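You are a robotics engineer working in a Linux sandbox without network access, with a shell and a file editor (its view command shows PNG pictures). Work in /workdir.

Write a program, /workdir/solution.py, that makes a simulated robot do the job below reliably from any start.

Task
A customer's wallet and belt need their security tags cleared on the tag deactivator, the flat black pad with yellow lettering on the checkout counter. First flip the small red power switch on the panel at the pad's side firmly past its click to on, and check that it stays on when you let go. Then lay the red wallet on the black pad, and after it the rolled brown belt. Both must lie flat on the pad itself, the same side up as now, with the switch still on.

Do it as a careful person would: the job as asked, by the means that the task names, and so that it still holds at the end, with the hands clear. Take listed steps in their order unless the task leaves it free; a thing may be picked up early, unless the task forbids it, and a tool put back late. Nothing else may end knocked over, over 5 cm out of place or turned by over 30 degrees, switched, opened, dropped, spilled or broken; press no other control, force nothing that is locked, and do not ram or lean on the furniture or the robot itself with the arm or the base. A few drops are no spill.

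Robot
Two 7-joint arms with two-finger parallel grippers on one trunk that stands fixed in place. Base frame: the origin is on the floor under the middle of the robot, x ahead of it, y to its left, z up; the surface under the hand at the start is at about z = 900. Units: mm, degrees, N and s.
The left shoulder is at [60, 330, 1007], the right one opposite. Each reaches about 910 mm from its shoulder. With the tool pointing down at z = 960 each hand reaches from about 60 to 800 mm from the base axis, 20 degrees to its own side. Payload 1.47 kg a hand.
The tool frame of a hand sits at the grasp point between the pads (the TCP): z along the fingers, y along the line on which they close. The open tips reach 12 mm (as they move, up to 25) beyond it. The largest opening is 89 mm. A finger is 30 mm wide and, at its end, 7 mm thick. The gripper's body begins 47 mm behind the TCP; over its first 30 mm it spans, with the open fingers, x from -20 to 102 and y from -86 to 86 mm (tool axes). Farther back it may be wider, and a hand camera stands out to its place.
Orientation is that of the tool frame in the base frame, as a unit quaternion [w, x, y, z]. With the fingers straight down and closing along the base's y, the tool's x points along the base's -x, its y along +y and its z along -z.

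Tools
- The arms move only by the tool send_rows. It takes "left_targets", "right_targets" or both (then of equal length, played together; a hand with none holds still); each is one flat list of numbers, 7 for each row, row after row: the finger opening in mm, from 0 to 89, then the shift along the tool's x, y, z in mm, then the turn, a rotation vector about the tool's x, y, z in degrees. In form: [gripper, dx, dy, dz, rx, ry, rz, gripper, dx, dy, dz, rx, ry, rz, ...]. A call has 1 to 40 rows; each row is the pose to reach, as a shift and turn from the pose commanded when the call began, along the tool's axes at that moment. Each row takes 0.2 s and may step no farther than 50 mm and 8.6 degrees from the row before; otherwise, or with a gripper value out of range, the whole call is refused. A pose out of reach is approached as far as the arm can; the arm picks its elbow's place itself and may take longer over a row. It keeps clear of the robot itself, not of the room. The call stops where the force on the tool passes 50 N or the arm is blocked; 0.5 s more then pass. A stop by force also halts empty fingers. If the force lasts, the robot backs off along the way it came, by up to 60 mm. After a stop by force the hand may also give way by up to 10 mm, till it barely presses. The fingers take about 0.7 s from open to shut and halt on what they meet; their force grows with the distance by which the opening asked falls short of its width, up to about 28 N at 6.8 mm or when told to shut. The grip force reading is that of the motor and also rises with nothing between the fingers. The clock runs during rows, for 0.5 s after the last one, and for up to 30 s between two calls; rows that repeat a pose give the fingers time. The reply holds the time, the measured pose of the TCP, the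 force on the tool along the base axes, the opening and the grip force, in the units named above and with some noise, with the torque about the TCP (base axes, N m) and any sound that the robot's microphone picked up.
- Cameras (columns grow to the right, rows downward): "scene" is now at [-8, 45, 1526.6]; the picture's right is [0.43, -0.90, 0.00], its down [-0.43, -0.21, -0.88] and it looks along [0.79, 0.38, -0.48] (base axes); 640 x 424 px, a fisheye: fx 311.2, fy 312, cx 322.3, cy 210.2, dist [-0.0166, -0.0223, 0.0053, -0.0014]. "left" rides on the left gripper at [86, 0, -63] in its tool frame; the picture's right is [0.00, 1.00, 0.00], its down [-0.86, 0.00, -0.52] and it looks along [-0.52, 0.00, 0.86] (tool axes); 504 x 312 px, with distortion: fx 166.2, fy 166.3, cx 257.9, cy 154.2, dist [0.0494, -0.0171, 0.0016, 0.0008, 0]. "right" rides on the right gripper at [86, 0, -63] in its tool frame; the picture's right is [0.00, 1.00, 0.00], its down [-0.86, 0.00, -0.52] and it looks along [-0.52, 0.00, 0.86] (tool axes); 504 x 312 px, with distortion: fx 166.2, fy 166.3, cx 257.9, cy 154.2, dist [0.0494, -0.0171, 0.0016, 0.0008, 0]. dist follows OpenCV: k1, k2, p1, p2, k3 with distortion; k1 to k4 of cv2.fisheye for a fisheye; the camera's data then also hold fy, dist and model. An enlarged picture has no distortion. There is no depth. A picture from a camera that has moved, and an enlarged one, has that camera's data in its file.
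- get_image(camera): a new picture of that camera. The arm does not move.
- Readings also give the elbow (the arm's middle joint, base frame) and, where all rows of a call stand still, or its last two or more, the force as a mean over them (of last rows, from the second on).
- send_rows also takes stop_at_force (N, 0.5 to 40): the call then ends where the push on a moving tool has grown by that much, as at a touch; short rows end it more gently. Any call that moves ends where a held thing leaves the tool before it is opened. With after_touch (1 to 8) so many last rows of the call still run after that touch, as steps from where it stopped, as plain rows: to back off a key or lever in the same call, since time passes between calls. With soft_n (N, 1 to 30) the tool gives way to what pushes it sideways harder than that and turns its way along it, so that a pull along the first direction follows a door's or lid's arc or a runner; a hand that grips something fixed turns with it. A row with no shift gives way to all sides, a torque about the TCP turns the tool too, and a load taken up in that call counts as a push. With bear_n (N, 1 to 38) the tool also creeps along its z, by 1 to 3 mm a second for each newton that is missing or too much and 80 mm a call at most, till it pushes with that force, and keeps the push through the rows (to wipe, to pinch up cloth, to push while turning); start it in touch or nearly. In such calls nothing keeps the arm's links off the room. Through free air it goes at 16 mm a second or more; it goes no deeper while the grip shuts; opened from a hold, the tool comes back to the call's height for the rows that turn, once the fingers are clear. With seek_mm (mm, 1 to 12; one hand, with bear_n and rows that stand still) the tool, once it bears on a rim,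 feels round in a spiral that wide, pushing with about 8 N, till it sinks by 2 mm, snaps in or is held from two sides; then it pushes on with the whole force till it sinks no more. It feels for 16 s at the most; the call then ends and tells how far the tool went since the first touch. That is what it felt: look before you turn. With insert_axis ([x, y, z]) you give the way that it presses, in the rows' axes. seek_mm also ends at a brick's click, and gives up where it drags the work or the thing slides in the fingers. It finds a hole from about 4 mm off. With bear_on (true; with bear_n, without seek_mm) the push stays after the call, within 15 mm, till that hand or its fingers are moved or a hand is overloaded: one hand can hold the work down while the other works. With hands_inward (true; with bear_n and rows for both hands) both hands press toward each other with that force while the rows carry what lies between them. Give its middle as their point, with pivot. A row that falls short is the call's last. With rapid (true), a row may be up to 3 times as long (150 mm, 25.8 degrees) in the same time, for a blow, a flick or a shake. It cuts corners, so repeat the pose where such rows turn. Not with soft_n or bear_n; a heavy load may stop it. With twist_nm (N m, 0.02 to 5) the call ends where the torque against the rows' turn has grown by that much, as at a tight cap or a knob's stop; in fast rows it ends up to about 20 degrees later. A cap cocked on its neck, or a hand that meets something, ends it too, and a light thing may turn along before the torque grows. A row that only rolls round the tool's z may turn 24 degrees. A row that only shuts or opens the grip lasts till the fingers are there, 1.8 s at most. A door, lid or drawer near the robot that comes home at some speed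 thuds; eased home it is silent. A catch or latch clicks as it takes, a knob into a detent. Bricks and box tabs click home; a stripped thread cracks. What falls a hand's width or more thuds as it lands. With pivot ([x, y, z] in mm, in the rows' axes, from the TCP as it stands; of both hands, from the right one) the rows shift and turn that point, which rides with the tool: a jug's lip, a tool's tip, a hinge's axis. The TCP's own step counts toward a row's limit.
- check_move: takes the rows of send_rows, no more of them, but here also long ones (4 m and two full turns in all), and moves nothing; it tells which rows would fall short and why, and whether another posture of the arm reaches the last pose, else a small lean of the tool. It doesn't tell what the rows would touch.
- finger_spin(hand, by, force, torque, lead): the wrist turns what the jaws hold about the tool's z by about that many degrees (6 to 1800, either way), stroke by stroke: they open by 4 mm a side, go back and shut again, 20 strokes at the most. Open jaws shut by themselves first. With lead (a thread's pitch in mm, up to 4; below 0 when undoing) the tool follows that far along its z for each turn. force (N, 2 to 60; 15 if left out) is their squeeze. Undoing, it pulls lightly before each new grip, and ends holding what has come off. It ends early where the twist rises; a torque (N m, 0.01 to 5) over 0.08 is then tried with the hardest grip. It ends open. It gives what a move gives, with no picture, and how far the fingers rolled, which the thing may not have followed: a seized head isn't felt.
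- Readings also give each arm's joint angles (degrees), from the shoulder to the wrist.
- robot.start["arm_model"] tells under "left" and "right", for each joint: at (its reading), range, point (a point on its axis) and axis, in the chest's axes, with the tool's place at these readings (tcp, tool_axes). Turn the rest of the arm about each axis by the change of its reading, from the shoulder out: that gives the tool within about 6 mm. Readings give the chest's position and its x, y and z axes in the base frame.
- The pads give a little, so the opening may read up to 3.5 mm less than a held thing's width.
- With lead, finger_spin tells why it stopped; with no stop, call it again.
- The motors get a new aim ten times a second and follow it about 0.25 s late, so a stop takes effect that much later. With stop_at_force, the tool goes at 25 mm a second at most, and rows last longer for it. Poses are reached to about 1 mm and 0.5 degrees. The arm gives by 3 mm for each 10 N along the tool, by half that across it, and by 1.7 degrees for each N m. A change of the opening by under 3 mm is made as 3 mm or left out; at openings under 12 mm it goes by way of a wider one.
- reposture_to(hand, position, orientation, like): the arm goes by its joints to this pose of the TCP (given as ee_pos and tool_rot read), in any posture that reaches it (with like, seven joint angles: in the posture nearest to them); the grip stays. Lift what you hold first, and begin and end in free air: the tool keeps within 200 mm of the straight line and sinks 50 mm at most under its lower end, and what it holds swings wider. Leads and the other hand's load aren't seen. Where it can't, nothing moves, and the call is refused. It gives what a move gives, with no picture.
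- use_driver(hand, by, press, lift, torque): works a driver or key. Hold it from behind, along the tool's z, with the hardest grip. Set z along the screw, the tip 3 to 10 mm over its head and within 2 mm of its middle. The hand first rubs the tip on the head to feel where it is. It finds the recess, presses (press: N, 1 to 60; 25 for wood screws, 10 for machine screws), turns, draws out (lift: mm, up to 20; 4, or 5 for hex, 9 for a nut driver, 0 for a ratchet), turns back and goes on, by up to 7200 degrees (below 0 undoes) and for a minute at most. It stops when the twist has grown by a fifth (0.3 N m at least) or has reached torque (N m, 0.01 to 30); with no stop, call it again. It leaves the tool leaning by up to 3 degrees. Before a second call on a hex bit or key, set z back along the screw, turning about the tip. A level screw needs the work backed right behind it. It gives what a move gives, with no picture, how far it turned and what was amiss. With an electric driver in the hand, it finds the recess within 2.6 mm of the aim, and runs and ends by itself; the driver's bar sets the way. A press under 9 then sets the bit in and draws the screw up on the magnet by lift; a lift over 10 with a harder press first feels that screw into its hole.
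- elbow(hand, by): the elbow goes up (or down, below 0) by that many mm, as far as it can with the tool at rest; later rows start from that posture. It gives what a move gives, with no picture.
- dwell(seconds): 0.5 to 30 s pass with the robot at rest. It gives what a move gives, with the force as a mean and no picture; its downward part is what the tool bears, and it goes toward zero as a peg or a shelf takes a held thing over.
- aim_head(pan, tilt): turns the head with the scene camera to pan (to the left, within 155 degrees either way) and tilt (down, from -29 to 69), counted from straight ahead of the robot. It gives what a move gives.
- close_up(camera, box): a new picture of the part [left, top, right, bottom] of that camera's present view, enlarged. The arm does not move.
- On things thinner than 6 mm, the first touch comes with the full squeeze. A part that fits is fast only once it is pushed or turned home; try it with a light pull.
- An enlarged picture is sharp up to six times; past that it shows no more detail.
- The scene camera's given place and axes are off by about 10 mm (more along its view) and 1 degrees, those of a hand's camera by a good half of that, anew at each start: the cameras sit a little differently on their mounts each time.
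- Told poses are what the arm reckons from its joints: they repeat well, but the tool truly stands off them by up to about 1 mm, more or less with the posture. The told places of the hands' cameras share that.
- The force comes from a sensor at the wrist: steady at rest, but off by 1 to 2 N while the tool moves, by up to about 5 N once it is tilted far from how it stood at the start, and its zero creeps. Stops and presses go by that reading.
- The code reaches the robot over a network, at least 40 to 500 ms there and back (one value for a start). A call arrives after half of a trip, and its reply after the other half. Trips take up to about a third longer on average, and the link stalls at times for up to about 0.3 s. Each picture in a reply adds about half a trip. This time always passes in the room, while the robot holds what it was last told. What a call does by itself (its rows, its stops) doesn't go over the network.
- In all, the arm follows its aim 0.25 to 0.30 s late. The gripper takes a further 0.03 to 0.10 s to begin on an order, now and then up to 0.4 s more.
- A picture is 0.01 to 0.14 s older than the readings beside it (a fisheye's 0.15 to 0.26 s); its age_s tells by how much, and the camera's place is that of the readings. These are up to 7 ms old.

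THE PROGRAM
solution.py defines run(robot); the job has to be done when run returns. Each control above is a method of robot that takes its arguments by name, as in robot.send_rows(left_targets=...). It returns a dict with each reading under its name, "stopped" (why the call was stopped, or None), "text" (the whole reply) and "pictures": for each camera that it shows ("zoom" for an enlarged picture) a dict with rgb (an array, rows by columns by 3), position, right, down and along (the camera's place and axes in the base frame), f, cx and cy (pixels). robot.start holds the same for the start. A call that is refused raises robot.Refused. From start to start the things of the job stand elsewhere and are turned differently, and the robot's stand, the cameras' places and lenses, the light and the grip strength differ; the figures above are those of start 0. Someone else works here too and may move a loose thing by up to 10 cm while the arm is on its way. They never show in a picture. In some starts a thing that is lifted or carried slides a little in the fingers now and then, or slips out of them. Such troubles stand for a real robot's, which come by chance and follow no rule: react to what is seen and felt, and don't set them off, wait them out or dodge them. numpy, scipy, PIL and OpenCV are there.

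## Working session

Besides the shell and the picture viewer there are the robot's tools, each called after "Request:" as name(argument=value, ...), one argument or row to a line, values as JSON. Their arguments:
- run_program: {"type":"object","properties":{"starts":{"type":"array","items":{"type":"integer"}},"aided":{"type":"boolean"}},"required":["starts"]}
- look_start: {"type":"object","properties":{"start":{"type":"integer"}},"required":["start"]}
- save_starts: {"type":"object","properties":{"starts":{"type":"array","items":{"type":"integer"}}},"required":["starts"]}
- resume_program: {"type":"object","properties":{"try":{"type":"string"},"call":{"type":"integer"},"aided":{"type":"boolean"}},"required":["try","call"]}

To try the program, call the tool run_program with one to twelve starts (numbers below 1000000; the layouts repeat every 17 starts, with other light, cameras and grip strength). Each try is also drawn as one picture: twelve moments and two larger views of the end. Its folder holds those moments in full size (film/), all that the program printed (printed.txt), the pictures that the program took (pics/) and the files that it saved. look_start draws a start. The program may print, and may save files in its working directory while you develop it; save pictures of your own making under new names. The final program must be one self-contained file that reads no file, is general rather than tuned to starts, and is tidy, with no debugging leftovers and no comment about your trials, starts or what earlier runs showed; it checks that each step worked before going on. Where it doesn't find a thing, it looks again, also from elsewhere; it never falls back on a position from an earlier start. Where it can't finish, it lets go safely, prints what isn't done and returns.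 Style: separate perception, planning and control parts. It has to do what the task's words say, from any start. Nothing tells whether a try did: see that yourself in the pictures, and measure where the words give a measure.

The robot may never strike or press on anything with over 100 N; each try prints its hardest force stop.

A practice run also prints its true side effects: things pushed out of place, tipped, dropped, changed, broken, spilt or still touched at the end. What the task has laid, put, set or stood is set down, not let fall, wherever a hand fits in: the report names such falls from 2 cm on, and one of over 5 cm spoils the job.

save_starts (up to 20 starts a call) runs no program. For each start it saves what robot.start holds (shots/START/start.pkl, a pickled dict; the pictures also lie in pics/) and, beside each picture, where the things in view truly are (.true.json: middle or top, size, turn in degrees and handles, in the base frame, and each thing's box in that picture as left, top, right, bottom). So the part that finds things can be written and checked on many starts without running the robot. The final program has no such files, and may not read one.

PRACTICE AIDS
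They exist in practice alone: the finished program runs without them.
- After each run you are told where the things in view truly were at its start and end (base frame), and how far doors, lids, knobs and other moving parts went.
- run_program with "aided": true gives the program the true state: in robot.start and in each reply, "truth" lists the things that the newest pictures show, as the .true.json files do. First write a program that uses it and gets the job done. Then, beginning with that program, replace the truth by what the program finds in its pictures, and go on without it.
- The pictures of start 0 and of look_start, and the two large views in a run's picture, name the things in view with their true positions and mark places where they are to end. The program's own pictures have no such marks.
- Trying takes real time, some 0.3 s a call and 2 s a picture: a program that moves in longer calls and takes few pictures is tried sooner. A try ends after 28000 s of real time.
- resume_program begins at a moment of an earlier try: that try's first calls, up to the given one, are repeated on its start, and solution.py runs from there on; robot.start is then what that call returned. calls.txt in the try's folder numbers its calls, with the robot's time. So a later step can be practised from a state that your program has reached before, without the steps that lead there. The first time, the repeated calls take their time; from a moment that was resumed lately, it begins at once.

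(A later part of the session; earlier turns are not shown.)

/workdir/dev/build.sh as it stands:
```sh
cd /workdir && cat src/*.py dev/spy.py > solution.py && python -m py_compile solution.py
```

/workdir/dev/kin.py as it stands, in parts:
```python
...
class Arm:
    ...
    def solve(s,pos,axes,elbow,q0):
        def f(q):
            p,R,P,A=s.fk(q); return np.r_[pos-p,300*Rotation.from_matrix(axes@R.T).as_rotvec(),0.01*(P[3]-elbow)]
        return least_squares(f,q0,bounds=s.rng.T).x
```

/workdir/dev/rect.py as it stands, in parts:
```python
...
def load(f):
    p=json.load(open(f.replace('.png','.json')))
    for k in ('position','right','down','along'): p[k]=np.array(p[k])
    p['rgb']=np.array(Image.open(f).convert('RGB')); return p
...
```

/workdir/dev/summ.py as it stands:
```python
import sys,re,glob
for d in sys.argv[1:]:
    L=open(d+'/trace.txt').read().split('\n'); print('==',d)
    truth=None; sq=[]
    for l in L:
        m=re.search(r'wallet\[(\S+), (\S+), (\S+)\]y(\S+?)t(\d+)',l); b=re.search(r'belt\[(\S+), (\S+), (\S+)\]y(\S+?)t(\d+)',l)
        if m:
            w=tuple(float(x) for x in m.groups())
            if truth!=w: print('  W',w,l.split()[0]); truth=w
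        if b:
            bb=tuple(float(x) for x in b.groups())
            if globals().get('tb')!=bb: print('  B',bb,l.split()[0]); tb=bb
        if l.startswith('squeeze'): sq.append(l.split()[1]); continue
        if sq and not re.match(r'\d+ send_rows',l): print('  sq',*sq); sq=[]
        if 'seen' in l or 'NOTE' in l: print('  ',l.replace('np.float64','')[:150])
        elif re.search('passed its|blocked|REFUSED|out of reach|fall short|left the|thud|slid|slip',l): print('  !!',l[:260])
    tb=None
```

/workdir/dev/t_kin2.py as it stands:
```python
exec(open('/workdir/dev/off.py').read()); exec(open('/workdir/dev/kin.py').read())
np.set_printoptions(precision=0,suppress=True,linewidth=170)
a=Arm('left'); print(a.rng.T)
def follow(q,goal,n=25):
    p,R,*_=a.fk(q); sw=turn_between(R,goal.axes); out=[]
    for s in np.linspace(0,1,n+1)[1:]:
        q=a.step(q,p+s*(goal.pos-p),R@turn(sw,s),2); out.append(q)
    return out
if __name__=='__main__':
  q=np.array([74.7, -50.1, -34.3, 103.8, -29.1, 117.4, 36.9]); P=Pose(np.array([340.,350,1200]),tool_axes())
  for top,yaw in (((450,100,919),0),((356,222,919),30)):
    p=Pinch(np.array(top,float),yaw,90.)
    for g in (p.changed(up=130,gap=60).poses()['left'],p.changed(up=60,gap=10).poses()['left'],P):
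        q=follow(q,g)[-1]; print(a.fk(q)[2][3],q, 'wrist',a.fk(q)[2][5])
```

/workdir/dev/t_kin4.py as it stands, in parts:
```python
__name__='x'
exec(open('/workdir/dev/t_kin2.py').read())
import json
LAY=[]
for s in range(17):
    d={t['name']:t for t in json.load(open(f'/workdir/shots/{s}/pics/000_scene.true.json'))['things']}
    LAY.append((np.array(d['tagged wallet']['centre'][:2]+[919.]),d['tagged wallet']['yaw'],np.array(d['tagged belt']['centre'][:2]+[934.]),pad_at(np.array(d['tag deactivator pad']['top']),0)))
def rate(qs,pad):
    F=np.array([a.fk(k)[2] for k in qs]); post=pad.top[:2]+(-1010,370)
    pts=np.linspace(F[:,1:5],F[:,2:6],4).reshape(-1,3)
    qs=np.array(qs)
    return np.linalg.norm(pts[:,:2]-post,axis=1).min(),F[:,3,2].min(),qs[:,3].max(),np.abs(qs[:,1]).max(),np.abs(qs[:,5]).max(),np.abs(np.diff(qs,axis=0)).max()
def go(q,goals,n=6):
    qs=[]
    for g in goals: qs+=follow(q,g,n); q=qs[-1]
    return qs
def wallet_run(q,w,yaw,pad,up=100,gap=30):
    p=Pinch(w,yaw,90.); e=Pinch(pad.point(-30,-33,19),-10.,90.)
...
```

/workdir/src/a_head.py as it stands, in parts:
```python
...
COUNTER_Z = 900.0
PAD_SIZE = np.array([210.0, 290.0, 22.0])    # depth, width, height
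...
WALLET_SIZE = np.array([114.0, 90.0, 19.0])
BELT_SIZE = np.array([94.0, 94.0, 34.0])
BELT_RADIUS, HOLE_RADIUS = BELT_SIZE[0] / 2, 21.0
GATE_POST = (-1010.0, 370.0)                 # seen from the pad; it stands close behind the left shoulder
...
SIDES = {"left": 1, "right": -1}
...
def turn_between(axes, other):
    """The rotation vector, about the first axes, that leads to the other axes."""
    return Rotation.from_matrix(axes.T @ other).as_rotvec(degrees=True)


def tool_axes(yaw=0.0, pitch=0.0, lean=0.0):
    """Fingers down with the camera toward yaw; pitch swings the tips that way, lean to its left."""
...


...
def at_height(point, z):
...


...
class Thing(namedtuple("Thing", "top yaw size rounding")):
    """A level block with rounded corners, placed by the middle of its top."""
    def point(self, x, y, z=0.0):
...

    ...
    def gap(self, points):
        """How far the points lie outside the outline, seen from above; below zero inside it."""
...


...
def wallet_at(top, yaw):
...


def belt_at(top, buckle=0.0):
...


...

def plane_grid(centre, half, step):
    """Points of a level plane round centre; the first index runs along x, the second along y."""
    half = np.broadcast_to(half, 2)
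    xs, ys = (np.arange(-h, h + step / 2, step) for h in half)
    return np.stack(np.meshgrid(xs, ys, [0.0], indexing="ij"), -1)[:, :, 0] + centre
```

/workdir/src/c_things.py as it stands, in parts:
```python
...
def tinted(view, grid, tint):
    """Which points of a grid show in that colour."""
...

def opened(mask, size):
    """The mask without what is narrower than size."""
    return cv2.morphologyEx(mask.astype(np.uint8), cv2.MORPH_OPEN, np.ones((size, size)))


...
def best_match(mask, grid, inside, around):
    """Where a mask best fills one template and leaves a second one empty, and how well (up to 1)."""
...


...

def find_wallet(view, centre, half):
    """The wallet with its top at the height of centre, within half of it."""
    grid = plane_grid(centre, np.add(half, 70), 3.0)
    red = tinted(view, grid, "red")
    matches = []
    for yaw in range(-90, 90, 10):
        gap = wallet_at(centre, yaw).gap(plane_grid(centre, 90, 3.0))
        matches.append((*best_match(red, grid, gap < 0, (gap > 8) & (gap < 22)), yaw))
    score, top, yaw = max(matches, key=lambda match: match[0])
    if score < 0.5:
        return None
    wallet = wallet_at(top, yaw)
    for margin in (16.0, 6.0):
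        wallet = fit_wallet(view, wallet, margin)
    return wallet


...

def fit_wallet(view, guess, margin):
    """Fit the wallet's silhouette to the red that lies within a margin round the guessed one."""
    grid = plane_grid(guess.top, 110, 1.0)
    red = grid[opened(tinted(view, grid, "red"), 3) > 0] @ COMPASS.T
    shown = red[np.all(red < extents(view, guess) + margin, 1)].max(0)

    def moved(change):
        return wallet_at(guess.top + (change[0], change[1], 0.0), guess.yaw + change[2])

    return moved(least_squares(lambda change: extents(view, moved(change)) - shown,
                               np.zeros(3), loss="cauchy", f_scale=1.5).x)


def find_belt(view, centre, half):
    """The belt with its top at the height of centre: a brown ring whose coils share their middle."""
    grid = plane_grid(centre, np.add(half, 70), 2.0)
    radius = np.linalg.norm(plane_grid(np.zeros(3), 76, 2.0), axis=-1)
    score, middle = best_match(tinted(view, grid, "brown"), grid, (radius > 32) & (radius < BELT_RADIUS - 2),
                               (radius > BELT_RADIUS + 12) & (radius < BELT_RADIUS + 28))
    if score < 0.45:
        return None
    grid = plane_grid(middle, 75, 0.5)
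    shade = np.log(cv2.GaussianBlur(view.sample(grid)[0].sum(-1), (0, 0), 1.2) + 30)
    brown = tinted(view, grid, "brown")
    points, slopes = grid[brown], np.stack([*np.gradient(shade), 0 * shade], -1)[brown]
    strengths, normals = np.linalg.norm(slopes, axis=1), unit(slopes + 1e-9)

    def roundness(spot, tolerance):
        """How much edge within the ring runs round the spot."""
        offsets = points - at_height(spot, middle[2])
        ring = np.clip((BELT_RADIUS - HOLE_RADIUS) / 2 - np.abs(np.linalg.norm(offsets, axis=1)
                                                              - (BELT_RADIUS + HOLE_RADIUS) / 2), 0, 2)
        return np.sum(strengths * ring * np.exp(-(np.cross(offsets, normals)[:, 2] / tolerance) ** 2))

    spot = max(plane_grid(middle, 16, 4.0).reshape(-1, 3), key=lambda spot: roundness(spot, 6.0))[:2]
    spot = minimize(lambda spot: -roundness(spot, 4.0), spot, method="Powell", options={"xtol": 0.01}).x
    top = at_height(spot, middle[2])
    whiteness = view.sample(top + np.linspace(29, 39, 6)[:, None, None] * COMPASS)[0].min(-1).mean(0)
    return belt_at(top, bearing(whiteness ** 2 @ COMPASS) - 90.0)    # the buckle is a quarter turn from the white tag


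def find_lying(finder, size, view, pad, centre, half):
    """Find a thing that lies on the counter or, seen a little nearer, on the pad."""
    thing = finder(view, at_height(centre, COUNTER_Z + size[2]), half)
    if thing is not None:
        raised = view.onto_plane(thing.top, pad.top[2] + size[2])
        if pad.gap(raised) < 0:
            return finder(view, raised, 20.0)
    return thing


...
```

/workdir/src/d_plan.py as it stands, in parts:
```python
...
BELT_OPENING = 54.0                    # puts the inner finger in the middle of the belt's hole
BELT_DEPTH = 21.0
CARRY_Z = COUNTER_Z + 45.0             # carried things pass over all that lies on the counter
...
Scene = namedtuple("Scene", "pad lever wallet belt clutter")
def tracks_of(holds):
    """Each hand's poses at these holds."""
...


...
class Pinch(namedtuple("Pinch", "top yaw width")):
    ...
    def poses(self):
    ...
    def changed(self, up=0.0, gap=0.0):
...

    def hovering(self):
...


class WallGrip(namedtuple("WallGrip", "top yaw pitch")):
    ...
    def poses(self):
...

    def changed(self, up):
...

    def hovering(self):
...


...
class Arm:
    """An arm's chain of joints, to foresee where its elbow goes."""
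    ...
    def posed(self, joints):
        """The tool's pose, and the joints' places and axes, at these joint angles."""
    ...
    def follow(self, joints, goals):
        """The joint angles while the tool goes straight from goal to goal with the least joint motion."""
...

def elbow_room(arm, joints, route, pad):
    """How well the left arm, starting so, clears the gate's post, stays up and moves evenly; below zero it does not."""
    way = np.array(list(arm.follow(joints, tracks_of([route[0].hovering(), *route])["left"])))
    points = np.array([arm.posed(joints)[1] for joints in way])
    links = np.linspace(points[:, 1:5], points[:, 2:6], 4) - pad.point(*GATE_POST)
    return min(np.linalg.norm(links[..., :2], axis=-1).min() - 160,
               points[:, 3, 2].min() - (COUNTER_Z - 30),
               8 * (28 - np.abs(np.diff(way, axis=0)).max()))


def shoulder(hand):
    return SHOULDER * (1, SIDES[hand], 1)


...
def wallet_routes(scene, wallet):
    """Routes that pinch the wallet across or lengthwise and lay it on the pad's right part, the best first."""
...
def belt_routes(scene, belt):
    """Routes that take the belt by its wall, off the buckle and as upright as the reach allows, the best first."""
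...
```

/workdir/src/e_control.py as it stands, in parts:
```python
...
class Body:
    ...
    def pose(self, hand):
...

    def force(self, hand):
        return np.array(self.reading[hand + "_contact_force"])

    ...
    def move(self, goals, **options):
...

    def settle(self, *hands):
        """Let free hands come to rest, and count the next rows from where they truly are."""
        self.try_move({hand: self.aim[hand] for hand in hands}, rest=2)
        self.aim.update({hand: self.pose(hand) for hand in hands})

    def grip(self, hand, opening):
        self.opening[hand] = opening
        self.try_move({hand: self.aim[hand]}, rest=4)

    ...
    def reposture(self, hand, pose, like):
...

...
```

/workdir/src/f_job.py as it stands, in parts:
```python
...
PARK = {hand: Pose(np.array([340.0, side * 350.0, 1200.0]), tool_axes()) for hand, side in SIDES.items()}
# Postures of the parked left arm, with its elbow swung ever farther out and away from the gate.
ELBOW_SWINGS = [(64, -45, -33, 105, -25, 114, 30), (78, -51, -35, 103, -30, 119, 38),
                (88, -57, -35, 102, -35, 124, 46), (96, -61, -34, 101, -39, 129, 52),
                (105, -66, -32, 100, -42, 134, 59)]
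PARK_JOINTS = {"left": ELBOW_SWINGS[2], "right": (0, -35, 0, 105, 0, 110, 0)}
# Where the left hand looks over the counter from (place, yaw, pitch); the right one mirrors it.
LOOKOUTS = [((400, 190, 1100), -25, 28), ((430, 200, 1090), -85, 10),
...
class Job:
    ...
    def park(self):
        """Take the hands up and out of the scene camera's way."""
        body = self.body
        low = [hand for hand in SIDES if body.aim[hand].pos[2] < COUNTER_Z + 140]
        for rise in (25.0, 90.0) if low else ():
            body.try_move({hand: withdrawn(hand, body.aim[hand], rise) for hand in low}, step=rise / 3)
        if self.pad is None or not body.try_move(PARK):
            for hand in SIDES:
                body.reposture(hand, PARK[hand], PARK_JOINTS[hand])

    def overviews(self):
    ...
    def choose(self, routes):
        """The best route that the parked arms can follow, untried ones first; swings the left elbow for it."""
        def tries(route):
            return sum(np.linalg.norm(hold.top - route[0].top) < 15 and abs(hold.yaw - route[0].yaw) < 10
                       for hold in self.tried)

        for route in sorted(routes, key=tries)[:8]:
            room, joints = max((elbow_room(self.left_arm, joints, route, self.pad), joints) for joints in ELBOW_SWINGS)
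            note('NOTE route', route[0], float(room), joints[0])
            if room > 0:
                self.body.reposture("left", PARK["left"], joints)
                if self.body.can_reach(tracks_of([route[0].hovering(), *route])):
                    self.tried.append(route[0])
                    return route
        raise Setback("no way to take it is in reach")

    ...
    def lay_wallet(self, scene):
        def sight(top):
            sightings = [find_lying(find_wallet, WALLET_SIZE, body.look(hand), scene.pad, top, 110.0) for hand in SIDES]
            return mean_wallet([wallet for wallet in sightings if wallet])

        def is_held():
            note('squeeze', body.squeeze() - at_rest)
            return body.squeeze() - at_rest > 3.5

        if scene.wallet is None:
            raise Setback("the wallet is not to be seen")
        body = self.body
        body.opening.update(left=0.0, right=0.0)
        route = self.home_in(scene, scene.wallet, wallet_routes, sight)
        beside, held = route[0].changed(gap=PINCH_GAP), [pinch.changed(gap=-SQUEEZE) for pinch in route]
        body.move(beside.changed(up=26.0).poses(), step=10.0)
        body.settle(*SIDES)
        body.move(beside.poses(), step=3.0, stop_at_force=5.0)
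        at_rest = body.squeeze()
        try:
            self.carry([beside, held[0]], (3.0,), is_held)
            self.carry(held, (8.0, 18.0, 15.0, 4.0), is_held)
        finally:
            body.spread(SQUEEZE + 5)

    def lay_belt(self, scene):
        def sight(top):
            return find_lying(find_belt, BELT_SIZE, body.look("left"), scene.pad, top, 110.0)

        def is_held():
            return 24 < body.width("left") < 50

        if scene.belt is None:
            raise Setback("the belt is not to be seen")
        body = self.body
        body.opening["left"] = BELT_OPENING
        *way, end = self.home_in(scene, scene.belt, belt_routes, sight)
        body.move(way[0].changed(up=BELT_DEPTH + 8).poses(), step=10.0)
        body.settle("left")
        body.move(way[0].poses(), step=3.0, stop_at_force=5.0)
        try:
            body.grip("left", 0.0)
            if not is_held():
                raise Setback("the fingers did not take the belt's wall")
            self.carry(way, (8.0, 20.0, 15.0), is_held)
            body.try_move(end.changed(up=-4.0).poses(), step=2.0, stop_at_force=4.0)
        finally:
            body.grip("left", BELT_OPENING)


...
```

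View /tmp/m.png

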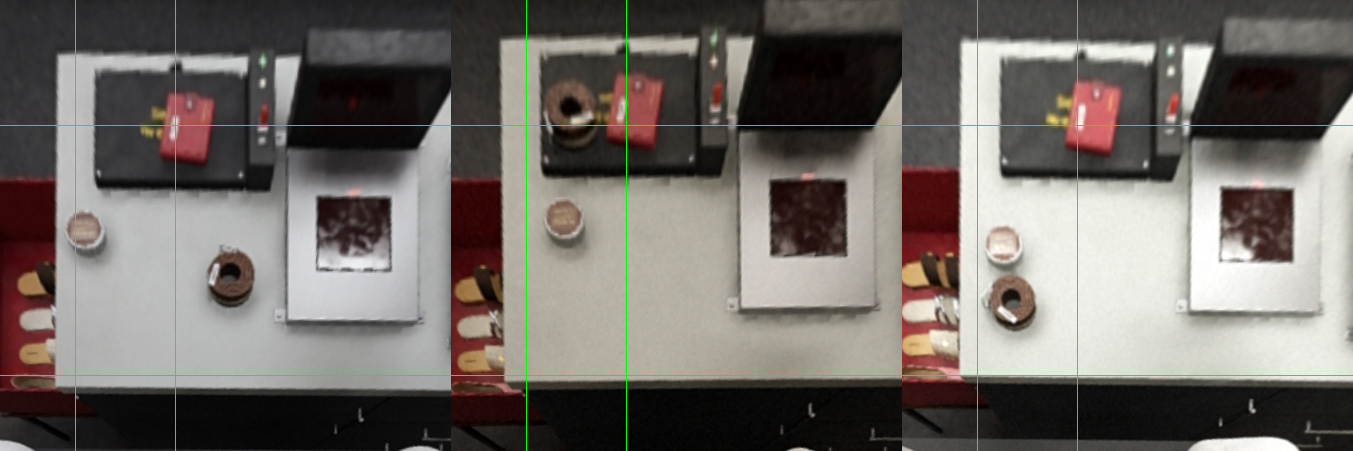

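```bash
cd /workdir && python - <<'E'
s=open('src/a_head.py').read()
s=s.replace('BELT_SIZE = np.array([94.0, 94.0, 34.0])','BELT_SIZE = np.array([94.0, 94.0, 32.0])')
s=s.replace('''def plane_grid(''','''def counter_of(pad):
    return Thing(pad.point(-180, -270, -PAD_SIZE[2]), pad.yaw, np.array([660.0, 1000.0, COUNTER_Z]), 0.0)


def plane_grid(''')
open('src/a_head.py','w').write(s)
s=open('src/c_things.py').read()
s=s.replace('''def opened(mask, size):''','''def on_counter(view, pad, grid, tint):
    """Which points of a grid show in that colour and lie over the counter."""
    return tinted(view, grid, tint) & (counter_of(pad).gap(grid) < 8)


def opened(mask, size):''')
s=s.replace('def find_wallet(view, centre, half):','def find_wallet(view, pad, centre, half):')
s=s.replace('    red = tinted(view, grid, "red")\n','    red = on_counter(view, pad, grid, "red")\n')
s=s.replace('fit_wallet(view, wallet, margin)','fit_wallet(view, pad, wallet, margin)').replace('def fit_wallet(view, guess, margin)','def fit_wallet(view, pad, guess, margin)')
s=s.replace('grid[opened(tinted(view, grid, "red"), 3) > 0]','grid[opened(on_counter(view, pad, grid, "red"), 3) > 0]')
s=s.replace('def find_belt(view, centre, half):','def find_belt(view, pad, centre, half):')
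s=s.replace('''    score, middle = best_match(tinted(view, grid, "brown"), grid, (radius > 32) & (radius < BELT_RADIUS - 2),
''','''    score, middle = best_match(on_counter(view, pad, grid, "brown"), grid, (radius > 32) & (radius < BELT_RADIUS - 2),
''')
s=s.replace('finder(view, at_height(centre','finder(view, pad, at_height(centre').replace('finder(view, raised, 20.0)','finder(view, pad, raised, 20.0)')
open('src/c_things.py','w').write(s)

s=open('src/d_plan.py').read()
s=s.replace('BELT_DEPTH = 21.0','BELT_DEPTH = 20.0                      # how far the tips go down the belt\'s wall')
a=s.index('def elbow_room'); b=s.index('def shoulder(hand)')
s=s[:a]+'''def arm_room(arm, joints, route, pad):
    """The left arm's least margin on a route: to the gate's post, the counter, its joints' ends and a sudden swing."""
    way = np.array(list(arm.follow(joints, tracks_of([route[0].hovering(), *route])["left"])))
    points = np.array([arm.posed(joints)[1] for joints in way])
    links = np.linspace(points[:, 1:5], points[:, 2:6], 4) - pad.point(*GATE_POST)
    return min(np.linalg.norm(links[..., :2], axis=-1).min() - 160,
               points[:, 3, 2].min() - (COUNTER_Z - 30),
               10 * (np.abs(way[:, None] - arm.limits).min() - 1),
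               8 * (28 - np.abs(np.diff(way, axis=0)).max()))


'''+s[b:]
open('src/d_plan.py','w').write(s)
s=open('src/f_job.py').read()
s=s.replace('elbow_room','arm_room')
open('src/f_job.py','w').write(s)
E
cat > /tmp/t2.py <<'E'
exec(open('/workdir/dev/t_kin4.py').read())
P=PARK['left']
Q=[np.round(a.solve(P.pos,P.axes,np.array(el),np.array(q0))) for el,q0 in (((-40,380,1280),[20,-35,-10,105,-10,110,10.]),((-25,440,1270),[40,-40,-25,105,-15,110,20.]))]
for q in Q: print(q,a.fk(q)[2][3])
st=pickle.load(open('shots/3/start.pkl','rb'))
exec(compile(src,'sol','exec'))
ELBOW_SWINGS=Q+ELBOW_SWINGS
arm=Arm(st['arm_model']['left'],st['chest position'])
for s,(w,y,b,pad) in enumerate(LAY):
    b=b-(0,0,2)
    W=wallet_at(w,y); B=belt_at(b,180.); sc=Scene(pad,pad.point(-56,-175,46),W,B,np.array([[0.,900,920]]))
    line=f'{s} '
    r=wallet_routes(sc,W)[0]
    line+=f'yaw {r[0].yaw:4.0f} '+str(np.array([arm_room(arm,j,r,pad) for j in ELBOW_SWINGS]).clip(-99))
    sc=sc._replace(wallet=wallet_at(r[-1].top,-10)); r=belt_routes(sc,B)[0]
    line+=f' belt p{r[0].pitch} '+str(np.array([arm_room(arm,j,r,pad) for j in ELBOW_SWINGS]).clip(-99))
    print(line)
E
python /tmp/t2.py
```

```text
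[[-175. -116. -175.   -3. -175.  -95. -175.]
 [ 175.  118.  175.  181.  175.  178.  175.]]
[ 20. -33. -14. 106.  -8. 106.   6.] [ -45.  382. 1281.]
[ 43. -37. -25. 106. -16. 108.  17.] [ -26.  441. 1270.]
0 yaw   52 [-14.  -3.  45.  93. 134. 155. 163.] belt p0 [ 15.  28.  78. -10.  19.  29.  32.]
1 yaw   -1 [-43. -99.  41.  88. 115.  55. -10.] belt p0 [ 12.  25.  77. -10.  19.  29.  32.]
2 yaw   73 [-79. -99. -79. -99.  14.  55.  85.] belt p10 [-51. -31. -99.  27.  44.  49.  47.]
3 yaw   25 [  1.  16.  68. 119. 148. 161. 172.] belt p0 [  8.  23.  76. -65.   0.  14.  19.]
4 yaw   56 [-91. -52.  17. -99. 113. 139. 156.] belt p4 [ 10.  38.  97. -10. -10. -10. -10.]
5 yaw  -10 [-85. -24.  52.  75.  88.  -2. -10.] belt p4 [  8.  36. -85. -10.   9.  16.  15.]
6 yaw    0 [ -2.  29.   3. 132. 149. 158. 158.] belt p4 [ -2.  31.  95. -10.   1.  13.  16.]
7 yaw  -47 [  0.  33.  84. 136. 151. 158. 132.] belt p4 [ -5.  30.  95. -10.   8.  24.  29.]
8 yaw   15 [-29. -59. -24.  32.  81.  93.  -8.] belt p0 [ 38.  33.  67.  95. 123. 132. 131.]
9 yaw  -27 [  3.  33.  88. 136. 151. 158. 151.] belt p4 [ -2.  32.  96. -99. -10.   9.  16.]
10 yaw  -38 [ -1.  49.   7.  80. 112. 114. 101.] belt p6 [ 12.  55.  77. -10. -10. -10. -10.]
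11 yaw   44 [-99. -99. -35. -99.  63.  93. 112.] belt p10 [-24. -16.  33. -10. -10. -10. -10.]
12 yaw   11 [-65. -68.  -2.  55.  90.  48. -10.] belt p0 [22. 33. -1. -9. 11. 17. 18.]
13 yaw   -7 [  2.  49. 113.  68. 107. 115. 109.] belt p6 [ -1.  48. -99. -10. -10. -10. -10.]
14 yaw   -5 [-79. -26.  28.  73.  84.  79.  65.] belt p12 [-53. -15.  52. -99. -10. -10. -10.]
15 yaw   62 [-99. -99. -33. -33.  25.  69.  83.] belt p12 [-44. -12.  54. -10. -10. -10. -10.]
16 yaw   39 [-99. -44.  29. -99. 119. 133. 144.] belt p4 [ 6. 35. 35. -6. 20. 28. 28.]
```

```bash
cd /workdir && cat > /tmp/t2.py <<'E'
exec(open('/workdir/dev/t_kin4.py').read())
P=PARK['left']
Q=[np.round(a.solve(P.pos,P.axes,a.fk(np.array(q,float))[2][3],np.array([q[0]-180,-q[1],q[2]+180,*q[3:]],float))) for q in ELBOW_SWINGS]
for q in Q: print(q,a.fk(q)[2][3])
# joint-space way from the start postures
for s in (0,2,6,14):
    st=pickle.load(open(f'shots/{s}/start.pkl','rb')); q0=np.array(st['left_joint angles'])
    W=[a.fk(q0+t*(Q[2]-q0)) for t in np.linspace(0,1,9)]
    print(s,np.array([w[0] for w in W]).T.round().tolist(),min(w[2][3][0] for w in W).round())
exec(compile(src,'sol','exec'))
ELBOW_SWINGS=Q
arm=Arm(st['arm_model']['left'],st['chest position'])
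for s,(w,y,b,pad) in enumerate(LAY):
    b=b-(0,0,2)
    W=wallet_at(w,y); B=belt_at(b,180.); sc=Scene(pad,pad.point(-56,-175,46),W,B,np.array([[0.,900,920]]))
    line=f'{s} '
    for r in wallet_routes(sc,W):
      line+=f'yaw {r[0].yaw:4.0f} '+str(np.array([arm_room(arm,j,r,pad) for j in ELBOW_SWINGS]).clip(-99))
    sc=sc._replace(wallet=wallet_at(r[-1].top,-10)); r=belt_routes(sc,B)[0]
    line+=f' belt p{r[0].pitch} '+str(np.array([arm_room(arm,j,r,pad) for j in ELBOW_SWINGS]).clip(-99))
    print(line)
E
python /tmp/t2.py
```

```text
[[-175. -116. -175.   -3. -175.  -95. -175.]
 [ 175.  118.  175.  181.  175.  178.  175.]]
[-116.   45.  147.  105.  -25.  113.   30.] [   8.  501. 1245.]
[-102.   51.  145.  103.  -30.  119.   39.] [  48.  533. 1225.]
[-92.  57. 145. 102. -35. 124.  46.] [  82.  553. 1203.]
[-84.  61. 146. 101. -38. 128.  52.] [ 114.  561. 1187.]
[-75.  66. 149. 100. -42. 134.  59.] [ 151.  564. 1167.]
0 [[360.0, 367.0, 380.0, 387.0, 388.0, 389.0, 389.0, 380.0, 341.0], [155.0, 131.0, 128.0, 139.0, 158.0, 183.0, 220.0, 278.0, 352.0], [1251.0, 1191.0, 1122.0, 1065.0, 1035.0, 1037.0, 1071.0, 1130.0, 1200.0]] 59.0
2 [[363.0, 355.0, 366.0, 377.0, 383.0, 386.0, 390.0, 383.0, 341.0], [147.0, 121.0, 110.0, 119.0, 140.0, 166.0, 206.0, 269.0, 352.0], [1245.0, 1206.0, 1140.0, 1074.0, 1031.0, 1024.0, 1057.0, 1121.0, 1200.0]] 72.0
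6 [[311.0, 340.0, 364.0, 378.0, 385.0, 388.0, 387.0, 375.0, 341.0], [78.0, 70.0, 84.0, 110.0, 142.0, 179.0, 226.0, 285.0, 352.0], [1283.0, 1207.0, 1142.0, 1096.0, 1075.0, 1080.0, 1106.0, 1149.0, 1200.0]] 64.0
14 [[382.0, 394.0, 399.0, 398.0, 395.0, 393.0, 390.0, 377.0, 341.0], [85.0, 86.0, 102.0, 123.0, 149.0, 181.0, 225.0, 284.0, 352.0], [1220.0, 1146.0, 1087.0, 1050.0, 1041.0, 1056.0, 1093.0, 1143.0, 1200.0]] 72.0
0 yaw   52 [ 44.  93. 133. 155. 163.]yaw  -38 [ 75. 124. 152. 114.  61.] belt p0 [ 78.  70. 150. 157. 157.]
1 yaw   -1 [ 40.  89. 114.  66. -10.]yaw   89 [-41. -99.  81. 113. 129.] belt p0 [ 76.  91. 153. 157. 157.]
2 yaw   73 [-99. -99.  14.  52.  84.]yaw  -17 [ -8.  26.  28. -10. -10.] belt p10 [-99.  73. 101. 113. 126.]
3 yaw   25 [ 67. 119. 148. 161. 172.]yaw  -65 [ 81. 129. 154. 151. 112.] belt p0 [ 76. -17. 136. 158. 159.]
4 yaw   56 [-10. -99. 113. 138. 156.]yaw  -34 [ 92. 132.  98.  47. -10.] belt p4 [ 97.  10. 118. 124. 124.]
5 yaw  -10 [ 51.  75.  87.  24. -10.]yaw   80 [-99. -99. -99. -99.  85.] belt p4 [-89. 136. 151. 158. 158.]
6 yaw    0 [-35. 132. 149. 158. 158.]yaw  -90 [104. 113. 114. 115. 115.] belt p4 [ 95. 135. 151. 158. 158.]
7 yaw  -47 [ 97. 136. 151. 158. 131.]yaw   43 [ -1. 103.  69. 144. 157.] belt p4 [ 95. 135. 150. 158. 158.]
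8 yaw   15 [-25.  32.  80.  96.   6.]yaw  105 [-10. -10.  71.  86.  44.] belt p0 [ 67. 117. 151. 172. 172.]
9 yaw  -27 [ 89. 136. 151. 158. 151.]yaw   63 [ 46. 100. 101. -57.  -3.] belt p4 [ 96. -99. 119. 149. 158.]
10 yaw  -38 [114. 141. 151. 151. 132.]yaw   52 [-10.  -8.  60. -29. 149.] belt p6 [ 77. 101. 149. 151. 151.]
11 yaw   44 [-99. -99.  62.  90. 112.]yaw  -46 [ 26.  73. 101.  76. -10.] belt p10 [ 33.  74. 106. 117. 126.]
12 yaw   11 [ -4.  55.  89.  64. -10.]yaw  101 [-28. -47.  68. 110.  72.] belt p0 [ -2. 112. 154. 159. 159.]
13 yaw   -7 [113. 141. 151. 151. 151.]yaw   83 [-10.  41.  75.  77. -20.] belt p6 [-99. 140. 151. 151. 151.]
14 yaw   -5 [ 45.  82.  97. 109.  94.]yaw   85 [-10. -10.  -1. -99. 109.] belt p14 [ 52. -99. 101. 109. 109.]
15 yaw   62 [-26. -36.  38.  83. 102.]yaw  -28 [ 46.  82.  85.  19. -10.] belt p14 [ 52.  81. 102. 109. 109.]
16 yaw   39 [-99. -99.  95. 131. 143.]yaw  -51 [ 93. 133.  99.  50. -10.] belt p4 [ 35. 129. 151. 158. 158.]
```

```bash
cd /workdir && cat > /tmp/t2.py <<'E'
exec(open('/workdir/dev/t_kin4.py').read())
U=np.array([-92,0,100,85,0,100,0.]); print(a.fk(U)[0],a.fk(U)[1][:,[0,2]].T.round(2)*100,a.fk(U)[2][3])
for pos in ((380,300,1230),(400,350,1230)):
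  q=least_squares(lambda q:np.r_[np.array(pos)-a.fk(q)[0],5*turn_between(a.fk(q)[1],tool_axes()),0.01*(q-U)],U).x; print(q,a.fk(q)[2][3])
  for s in (0,1,2,3,6,14):
    st=pickle.load(open(f'shots/{s}/start.pkl','rb')); q0=np.array(st['left_joint angles'])
    W=[a.fk(q0+t*(q-q0)) for t in np.linspace(0,1,9)]
    print(s,min(w[0][2] for w in W).round(),W[0][0][2].round(),min(w[2][3][0] for w in W).round())
  W=[a.fk(q+t*(np.array([-92,57,145,102,-35,124,46])-q)) for t in np.linspace(0,1,9)]; print(np.array([w[0] for w in W]).T)
E
python /tmp/t2.py
```

```text
[[-175. -116. -175.   -3. -175.  -95. -175.]
 [ 175.  118.  175.  181.  175.  178.  175.]]
[ 497.  269. 1155.] [[  99.  -14.   -9.]
 [  -9.    1. -100.]] [ 112.  323. 1300.]
[-112.   31.  143.   93.  -19.  112.   28.] [  46.  449. 1279.]
0 1103.0 1251.0 46.0
1 1141.0 1317.0 46.0
2 1097.0 1245.0 46.0
3 1071.0 1188.0 45.0
6 1138.0 1283.0 46.0
14 1105.0 1220.0 46.0
[[ 380.  371.  363.  356.  351.  347.  344.  342.  341.]
 [ 300.  306.  312.  319.  326.  333.  340.  346.  352.]
 [1230. 1229. 1228. 1225. 1222. 1217. 1212. 1206. 1200.]]
[-114.   30.  138.   90.  -21.  112.   20.] [  46.  446. 1281.]
0 1110.0 1251.0 46.0
1 1148.0 1317.0 46.0
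2 1106.0 1245.0 46.0
3 1081.0 1188.0 44.0
6 1144.0 1283.0 46.0
14 1112.0 1220.0 46.0
[[ 400.  389.  379.  370.  362.  355.  349.  345.  341.]
 [ 350.  348.  347.  346.  347.  347.  349.  350.  352.]
 [1230. 1228. 1226. 1223. 1219. 1215. 1210. 1205. 1200.]]
```

```bash
cd /workdir && cat > /tmp/t2.py <<'E'
exec(open('/workdir/dev/t_kin4.py').read())
for U in ([-92,0,100,72,0,113,0],[-92,0,110,72,0,113,0],[-110,5,125,70,0,115,0]):
  q=np.array(U,float); print(q,a.fk(q)[0],a.fk(q)[1][:,2].round(2)*100)
  out=[]
  for s in range(17):
    st=pickle.load(open(f'shots/{s}/start.pkl','rb')); q0=np.array(st['left_joint angles'])
    W=[a.fk(q0+t*(q-q0)) for t in np.linspace(0,1,9)]
    out.append((min(W[0][0][2],W[-1][0][2])-min(w[0][2] for w in W),min(w[2][3][0] for w in W)))
  print(np.array(out).T)
  W=[a.fk(q+t*(np.array([-92,57,145,102,-35,124,46])-q)) for t in np.linspace(0,1,9)]; print(np.array([w[0] for w in W]).T)
E
python /tmp/t2.py
```

```text
[[-175. -116. -175.   -3. -175.  -95. -175.]
 [ 175.  118.  175.  181.  175.  178.  175.]]
[-92.   0. 100.  72.   0. 113.   0.] [ 465.  273. 1227.] [  -9.    1. -100.]
[[ 8.  0.  7.  0. 11. 11.  0. 12.  7. 10.  8.  0.  0.  7.  6. 13.  5.]
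 [49. 46. 46. 30. 54. 44. 64. 50. 39. 62. 65. 61. 31. 39. 72. 29. 51.]]
[[ 465.  449.  433.  416.  399.  383.  368.  354.  341.]
 [ 273.  281.  287.  294.  301.  310.  322.  336.  352.]
 [1227. 1213. 1203. 1197. 1194. 1193. 1194. 1196. 1200.]]
[-92.   0. 110.  72.   0. 113.   0.] [ 449.  204. 1227.] [  -8.    3. -100.]
[[11.  0.  9.  0. 14. 14.  1. 15. 10. 13. 10.  0.  0. 11.  8. 17.  7.]
 [48. 46. 44. 29. 53. 43. 64. 50. 37. 62. 65. 60. 30. 39. 72. 28. 50.]]
[[ 449.  433.  418.  403.  388.  374.  362.  351.  341.]
 [ 204.  223.  240.  258.  275.  293.  312.  332.  352.]
 [1227. 1220. 1215. 1211. 1208. 1205. 1203. 1201. 1200.]]
[-110.    5.  125.   70.    0.  115.    0.] [ 441.  246. 1257.] [  -5.   -6. -100.]
[[37. 20. 27.  0. 21. 19. 23. 31. 38. 24. 26. 20.  1. 40. 13. 48. 36.]
 [50. 47. 47. 33. 56. 46. 64. 50. 41. 63. 66. 62. 33. 39. 72. 30. 52.]]
[[ 441.  421.  403.  387.  373.  361.  352.  345.  341.]
 [ 246.  260.  273.  287.  300.  314.  327.  340.  352.]
 [1257. 1254. 1249. 1243. 1236. 1228. 1219. 1210. 1200.]]
```

```bash
cd /workdir && python - <<'E'
s=open('src/e_control.py').read()
a=s.index('    def settle('); b=s.index('    def grip(')
s=s[:a]+'''    def align(self, goals):
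        """Move free hands to their goals and take out what they miss them by."""
        self.move(goals, step=10.0, rest=2)
        self.aim.update({hand: self.pose(hand) for hand in goals})
        self.move(goals)

'''+s[b:]
s=s.replace('''    def force(self, hand):''','''    def joints(self, hand):
        return np.array(self.reading[hand + "_joint angles"])

    def force(self, hand):''')
open('src/e_control.py','w').write(s)
s=open('src/f_job.py').read()
s=s.replace('''        body.move(beside.changed(up=26.0).poses(), step=10.0)
        body.settle(*SIDES)
''','''        body.align(beside.changed(up=26.0).poses())
''')
s=s.replace('''        body.move(way[0].changed(up=BELT_DEPTH + 8).poses(), step=10.0)
        body.settle("left")
''','''        body.align(way[0].changed(up=BELT_DEPTH + 8).poses())
''')
a=s.index('# Postures of the parked'); b=s.index('# Where the left hand looks')
s=s[:a]+'''# Postures of the parked left arm, with its elbow swung ever farther out and away from the gate.
ELBOW_SWINGS = [(-102, 51, 145, 103, -30, 119, 39), (-92, 57, 145, 102, -35, 124, 46),
                (-84, 61, 146, 101, -38, 128, 52), (-75, 66, 149, 100, -42, 134, 59)]
ELBOW_UPRIGHT = (-92, 0, 100, 72, 0, 113, 0)     # the way to them from where the second joint is below zero
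RIGHT_PARKED = (0, -31, 0, 107, 0, 105, 0)
'''+s[b:]
s=s.replace('''            for hand in SIDES:
                body.reposture(hand, PARK[hand], PARK_JOINTS[hand])
''','''            body.reposture("right", PARK["right"], RIGHT_PARKED)
            self.swing_elbow(ELBOW_SWINGS[1])

    def swing_elbow(self, joints):
        if self.body.joints("left")[1] < 0:
            self.body.reposture("left", self.left_arm.posed(np.array(ELBOW_UPRIGHT))[0], ELBOW_UPRIGHT)
        self.body.reposture("left", PARK["left"], joints)
''')
s=s.replace('''                self.body.reposture("left", PARK["left"], joints)
                if self.body.can_reach''','''                self.swing_elbow(joints)
                if self.body.can_reach''')
open('src/f_job.py','w').write(s)
E
sh dev/build.sh
```

```text
(no output)
```

Request:
run_program(
  starts=[51,61,64,70],
  aided=true,
)

```text
start 51: the program ran to its end; ended at 113 s after 73 calls; force stops 0; side effects: none; picture: runs/025_start51/film.png
truly, at the start (base frame, mm): tag deactivator power switch middle [704.0, -95.0, 964.0], turned to -25.0 degrees (shut -25.0, open 25.0); tagged wallet middle [494.0, 107.0, 909.0], turned 52.0 degrees; tag deactivator pad top [760.0, 80.0, 922.0], turned -90.0 degrees; tagged belt middle [461.0, -39.0, 917.0], turned 164.0 degrees; priced polish tin middle [550.0, 245.0, 912.0], turned -90.0 degrees
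truly, at the end (base frame, mm): tag deactivator power switch middle [716.0, -95.0, 964.0], turned to 25.0 degrees (shut -25.0, open 25.0); tagged wallet middle [735.0, 48.0, 931.0], turned -8.0 degrees; tag deactivator pad top [760.0, 80.0, 922.0], turned -90.0 degrees; tagged belt middle [717.0, 165.0, 939.0], turned -168.0 degrees; cash register clear key middle [517.0, -610.0, 1057.0], slid to -0.0 (shut 0.0, open 5.0); priced polish tin middle [550.0, 245.0, 912.0], turned -90.0 degrees; cash register drawer middle [424.0, -700.0, 931.0], slid to 0.0 (shut 0.0, open 260.0)
truly, parts that move: tag deactivator power switch turns from -25 (shut) to 25 (open) degrees: -25 at the start, -25 to 25 on the way, 25 at the end; cash register clear key slides from 0 (shut) to 5 (open) mm: -0 at the start, -0 to -0 on the way, -0 at the end; cash register drawer slides from 0 (shut) to 260 (open) mm: 0 at the start, 0 to 0 on the way, 0 at the end
Done: the switch is on, wallet and belt lie on the pad.

start 61: the program ran to its end; ended at 125 s after 73 calls; force stops 0; side effects: none; picture: runs/025_start61/film.png
truly, at the start (base frame, mm): tagged wallet middle [388.0, -45.0, 909.0], turned -38.0 degrees; tag deactivator pad top [760.0, -20.0, 922.0], turned -90.0 degrees; tagged belt middle [564.0, -45.0, 917.0], turned 107.0 degrees; priced polish tin middle [490.0, 120.0, 912.0], turned -90.0 degrees
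truly, at the end (base frame, mm): tag deactivator power switch middle [716.0, -195.0, 964.0], turned to 25.0 degrees (shut -25.0, open 25.0); tagged wallet middle [732.0, -54.0, 931.0], turned -9.0 degrees; tag deactivator pad top [760.0, -20.0, 922.0], turned -90.0 degrees; tagged belt middle [715.0, 64.0, 939.0], turned 103.0 degrees; priced polish tin middle [490.0, 120.0, 912.0], turned -90.0 degrees; cash register clear key middle [517.0, -710.0, 1057.0], slid to -0.0 (shut 0.0, open 5.0)
truly, parts that move: cash register clear key slides from 0 (shut) to 5 (open) mm: -0 at the start, -0 to -0 on the way, -0 at the end; tag deactivator power switch turns from -25 (shut) to 25 (open) degrees: -25 at the start, -25 to 25 on the way, 25 at the end
Done: the switch is on, wallet and belt lie on the pad.

start 64: the program ran to its end; ended at 139 s after 85 calls; force stops 0; side effects: none; picture: runs/025_start64/film.png
truly, at the start (base frame, mm): tag deactivator power switch middle [704.0, -195.0, 964.0], turned to -25.0 degrees (shut -25.0, open 25.0); tagged wallet middle [503.0, -53.0, 909.0], turned -7.0 degrees; tag deactivator pad top [760.0, -20.0, 922.0], turned -90.0 degrees; tagged belt middle [366.0, 124.0, 917.0], turned -144.0 degrees; priced polish tin middle [502.0, 120.0, 912.0], turned -90.0 degrees
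truly, at the end (base frame, mm): tag deactivator power switch middle [716.0, -195.0, 964.0], turned to 25.0 degrees (shut -25.0, open 25.0); tagged wallet middle [734.0, -52.0, 931.0], turned -9.0 degrees; tag deactivator pad top [760.0, -20.0, 922.0], turned -90.0 degrees; tagged belt middle [718.0, 67.0, 939.0], turned 173.0 degrees; priced polish tin middle [502.0, 120.0, 912.0], turned -90.0 degrees; cash register clear key middle [517.0, -710.0, 1057.0], slid to -0.0 (shut 0.0, open 5.0)
truly, parts that move: tag deactivator power switch turns from -25 (shut) to 25 (open) degrees: -25 at the start, -25 to 25 on the way, 25 at the end; cash register clear key slides from 0 (shut) to 5 (open) mm: -0 at the start, -0 to -0 on the way, -0 at the end
Setback: it has been moved
Done: the switch is on, wallet and belt lie on the pad.

start 70: the program ran to its end; ended at 247 s after 184 calls; force stops 0; side effects: none; picture: runs/025_start70/film.png
truly, at the start (base frame, mm): tagged wallet middle [356.0, 221.0, 909.0], turned 73.0 degrees; tag deactivator pad top [810.0, 80.0, 922.0], turned -90.0 degrees; tagged belt middle [354.0, 69.0, 917.0], turned -133.0 degrees; priced polish tin middle [568.0, 220.0, 912.0], turned -90.0 degrees; cash register clear key middle [567.0, -610.0, 1057.0], slid to -0.0 (shut 0.0, open 5.0); cash register drawer middle [474.0, -700.0, 931.0], slid to 0.0 (shut 0.0, open 260.0); cash register cash key middle [567.0, -790.0, 1057.0], slid to -0.0 (shut 0.0, open 5.0)
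truly, at the end (base frame, mm): tag deactivator power switch middle [766.0, -95.0, 964.0], turned to 25.0 degrees (shut -25.0, open 25.0); tagged wallet middle [780.0, 48.0, 931.0], turned -10.0 degrees; tag deactivator pad top [810.0, 80.0, 922.0], turned -90.0 degrees; tagged belt middle [405.0, -5.0, 917.0], turned -133.0 degrees; priced polish tin middle [568.0, 220.0, 912.0], turned -90.0 degrees
truly, parts that move: cash register clear key slides from 0 (shut) to 5 (open) mm: -0 at the start, -0 to -0 on the way, -0 at the end; cash register drawer slides from 0 (shut) to 260 (open) mm: 0 at the start, 0 to 0 on the way, 0 at the end; cash register cash key slides from 0 (shut) to 5 (open) mm: -0 at the start, -0 to -0 on the way, -0 at the end; tag deactivator power switch turns from -25 (shut) to 25 (open) degrees: -25 at the start, -25 to 25 on the way, 25 at the end
Setback: stopped in row 7 (left hand): the force on the tool changed by as much as was asked; the commanded pose now lies on the row's line, as far along as the tool got
Setback: stopped in row 7 (left hand): the force on the tool changed by as much as was asked; the commanded pose now lies on the row's line, as far along as the tool got
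Setback: stopped in row 7 (left hand): the force on the tool changed by as much as was asked; the commanded pose now lies on the row's line, as far along as the tool got
Setback: stopped in row 7 (left hand): the force on the tool changed by as much as was asked; the commanded pose now lies on the row's line, as far along as the tool got
Setback: stopped in row 7 (left hand): the force on the tool changed by as much as was asked; the commanded pose now lies on the row's line, as far along as the tool got
Setback: stopped in row 5 (left hand): the force on the tool changed by as much as was asked; the commanded pose now lies on the row's line, as far along as the tool got
Setback: stopped in row 7 (left hand): the force on the tool changed by as much as was asked; the commanded pose now lies on the row's line, as far along as the tool got
Setback: stopped in row 7 (left hand): the force on the tool changed by as much as was asked; the commanded pose now lies on the row's line, as far along as the tool got
Setback: stopped in row 7 (left hand): the force on the tool changed by as much as was asked; the commanded pose now lies on the row's line, as far along as the tool got
Setback: stopped in row 7 (left hand): the force on the tool changed by as much as was asked; the commanded pose now lies on the row's line, as far along as the tool got
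Not done: lay the belt on the pad
```

```bash
cd /workdir && python dev/summ.py runs/025_* | cut -c1-220 | head -70; grep reposture runs/025_start70/trace.txt | cut -c1-200
```

```text
== runs/025_start51
  W (494.0, 107.0, 909.0, 52.0, 0.0) 5
  B (461.0, -39.0, 917.0, 164.0, 0.0) 5
   NOTE route [[489.0, 106.0, 919.0], 51.0, 90.0] 163.3 -75
   seen [494.4, 106.0, 919.0] 51.6
  sq 8.6 8.3 7.6 6.5 6.9
  W (735.0, 48.0, 931.0, -8.0, 0.0) 53
   NOTE route [[458.0, -40.0, 932.0], -43.0, 0] 160.2 -75
   seen [461.2, -39.4, 932.0] -3.9
  B (717.0, 165.0, 939.0, -168.0, 0.0) 72
== runs/025_start61
  W (388.0, -45.0, 909.0, -38.0, 0.0) 5
  B (564.0, -45.0, 917.0, 107.0, 0.0) 5
   NOTE route [[384.0, -45.0, 919.0], -37.0, 90.0] 152.8 -84
   seen [387.2, -47.5, 919.0] -38.4
  sq 12.0 11.3 8.2 6.3 6.1
  W (732.0, -54.0, 931.0, -9.0, 0.0) 53
   NOTE route [[562.0, -47.0, 932.0], -17.0, 6] 152.8 -75
   seen [564.1, -47.6, 932.0] -68.4
  B (715.0, 64.0, 939.0, 103.0, 0.0) 72
== runs/025_start64
  W (503.0, -53.0, 909.0, -7.0, 0.0) 5
  B (366.0, 124.0, 917.0, -144.0, 0.0) 5
   NOTE route [[499.0, -53.0, 919.0], -5.0, 90.0] 158.1 -75
  W (450.0, -66.0, 909.0, -6.0, 0.0) 39
   seen [451.7, -65.7, 919.0] -5.2
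   NOTE route [[446.0, -66.0, 919.0], -5.0, 90.0] 158.1 -75
   seen [451.1, -65.5, 919.0] -5.3
  sq 11.9 11.3 8.7 7.6 7.9
  W (734.0, -52.0, 931.0, -9.0, 0.0) 65
   NOTE route [[366.0, 123.0, 932.0], 26.0, 6] 158.1 -75
   seen [366.9, 124.6, 932.0] 46.8
  B (718.0, 67.0, 939.0, 173.0, 0.0) 84
== runs/025_start70
  W (356.0, 221.0, 909.0, 73.0, 0.0) 5
  B (354.0, 69.0, 917.0, -133.0, 0.0) 5
   NOTE route [[356.0, 219.0, 919.0], 74.0, 90.0] 86.3 -75
  B (405.0, -4.0, 917.0, -133.0, 0.0) 38
   seen [357.2, 223.6, 919.0] 73.6
  sq 10.4 9.9 8.5 7.6 7.7
  W (780.0, 48.0, 931.0, -10.0, 0.0) 53
   NOTE route [[405.0, -4.0, 932.0], -84.0, 10] 127.2 -75
   seen [402.8, -8.2, 932.0] 69.1
   NOTE route [[405.0, -4.0, 932.0], -104.0, 10] 127.2 -75
   seen [401.1, -7.3, 932.0] 53.1
   NOTE route [[405.0, -4.0, 932.0], -44.0, 10] 127.2 -75
   seen [405.7, -7.6, 932.0] 50.9
   NOTE route [[406.0, -5.0, 932.0], -24.0, 10] 127.2 -75
   seen [407.4, -7.6, 932.0] 55.3
   NOTE route [[405.0, -5.0, 932.0], -64.0, 10] 127.2 -75
   seen [405.0, -9.2, 932.0] -255.6
  B (405.0, -5.0, 917.0, -133.0, 0.0) 118
   NOTE route [[406.0, -5.0, 932.0], -4.0, 10] 127.2 -75
   seen [408.8, -6.7, 932.0] 63.4
  B (405.0, -4.0, 917.0, -133.0, 0.0) 131
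   NOTE route [[406.0, -5.0, 932.0], 16.0, 10] 127.2 -75
   seen [409.2, -5.2, 932.0] 59.3
   NOTE route [[406.0, -5.0, 932.0], -84.0, 10] 127.2 -75
   seen [403.2, -8.7, 932.0] 68.9
  B (405.0, -5.0, 917.0, -133.0, 0.0) 157
   NOTE route [[406.0, -5.0, 932.0], -104.0, 10] 127.2 -75
   seen [402.0, -8.0, 932.0] 53.6
   NOTE route [[406.0, -5.0, 932.0], -44.0, 10] 127.2 -75
   seen [406.3, -8.7, 932.0] 52.1
1 reposture_to t 3.5 r[340.2, -350.2, 1199.8] F[0.0, 0.2, -0.1] o88.8/0.1 E[-46, -329, 1285] J[-1.5, -31.0, -1.6, 106.3, -0.7, 104.9, -3.0]  
2 reposture_to t 7.4 l[464.3, 273.0, 1227.1] F[0.1, -0.4, 0.0] o88.8/0.0 E[113, 326, 1300] J[-75.6, 0.9, 84.7, 71.9, -0.9, 113.1, 0.9]  
3 reposture_to t 9.5 l[339.5, 350.0, 1200.0] F[0.4, -0.1, 0.1] o88.8/0.1 E[79, 552, 1204] J[-92.7, 56.7, 145.4, 102.4, -34.7, 123.4, 45.4]  
35 reposture_to t 55.5 l[340.6, 349.8, 1199.9] F[0.0, 0.1, 0.0] o88.8/0.1 E[128, 563, 1179] J[-80.5, 63.1, 146.9, 100.6, -39.7, 130.6, 54.9]  
55 reposture_to t 89.0 l[339.9, 350.0, 1200.4] F[0.2, 0.0, 0.3] o0.0/16.0 E[59, 541, 1217] J[-98.5, 53.3, 145.0, 102.8, -31.9, 120.6, 41.4]  
68 reposture_to t 104.9 l[340.0, 349.5, 1200.0] F[0.1, -0.2, 0.5] o54.0/0.0 E[62, 543, 1215] J[-97.5, 53.8, 145.2, 102.9, -32.7, 121.0, 42.0]  
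81 reposture_to t 122.0 l[340.1, 349.8, 1200.0] F[0.1, -0.1, 0.2] o54.0/0.1 E[64, 545, 1213] J[-97.0, 54.3, 145.3, 102.9, -33.0, 121.1, 42.1]  
94 reposture_to t 137.4 l[340.2, 349.4, 1199.8] F[-0.1, 0.0, 0.3] o54.0/0.1 E[70, 547, 1211] J[-95.3, 54.9, 145.0, 102.6, -33.5, 122.1, 43.2]  
107 reposture_to t 152.8 l[340.4, 349.9, 1199.8] F[0.0, 0.3, 0.4] o54.0/0.0 E[77, 549, 1207] J[-93.5, 55.8, 145.0, 102.2, -34.2, 123.1, 44.4]  
120 reposture_to t 168.5 l[339.6, 349.7, 1200.6] F[0.1, -0.1, 0.1] o54.0/0.1 E[76, 551, 1206] J[-93.5, 56.2, 145.4, 102.5, -34.4, 123.0, 44.7]  
133 reposture_to t 183.5 l[340.4, 349.2, 1200.4] F[0.5, 0.4, 0.1] o54.0/0.0 E[84, 553, 1203] J[-91.4, 57.0, 145.3, 102.1, -35.1, 124.1, 46.1]  
146 reposture_to t 198.8 l[339.9, 349.9, 1200.5] F[-0.1, 0.4, 0.1] o54.0/0.0 E[92, 555, 1199] J[-89.5, 58.0, 145.5, 101.7, -36.0, 125.4, 47.6]  
159 reposture_to t 215.1 l[340.0, 349.5, 1200.0] F[0.0, 0.2, 0.0] o54.0/0.0 E[93, 557, 1197] J[-89.2, 58.5, 145.8, 102.1, -36.4, 125.4, 48.1]  
172 reposture_to t 232.2 l[339.9, 349.2, 1199.9] F[0.1, -0.1, 0.1] o54.0/0.1 E[90, 556, 1199] J[-89.9, 58.1, 145.5, 102.0, -35.8, 125.0, 47.7]  
```

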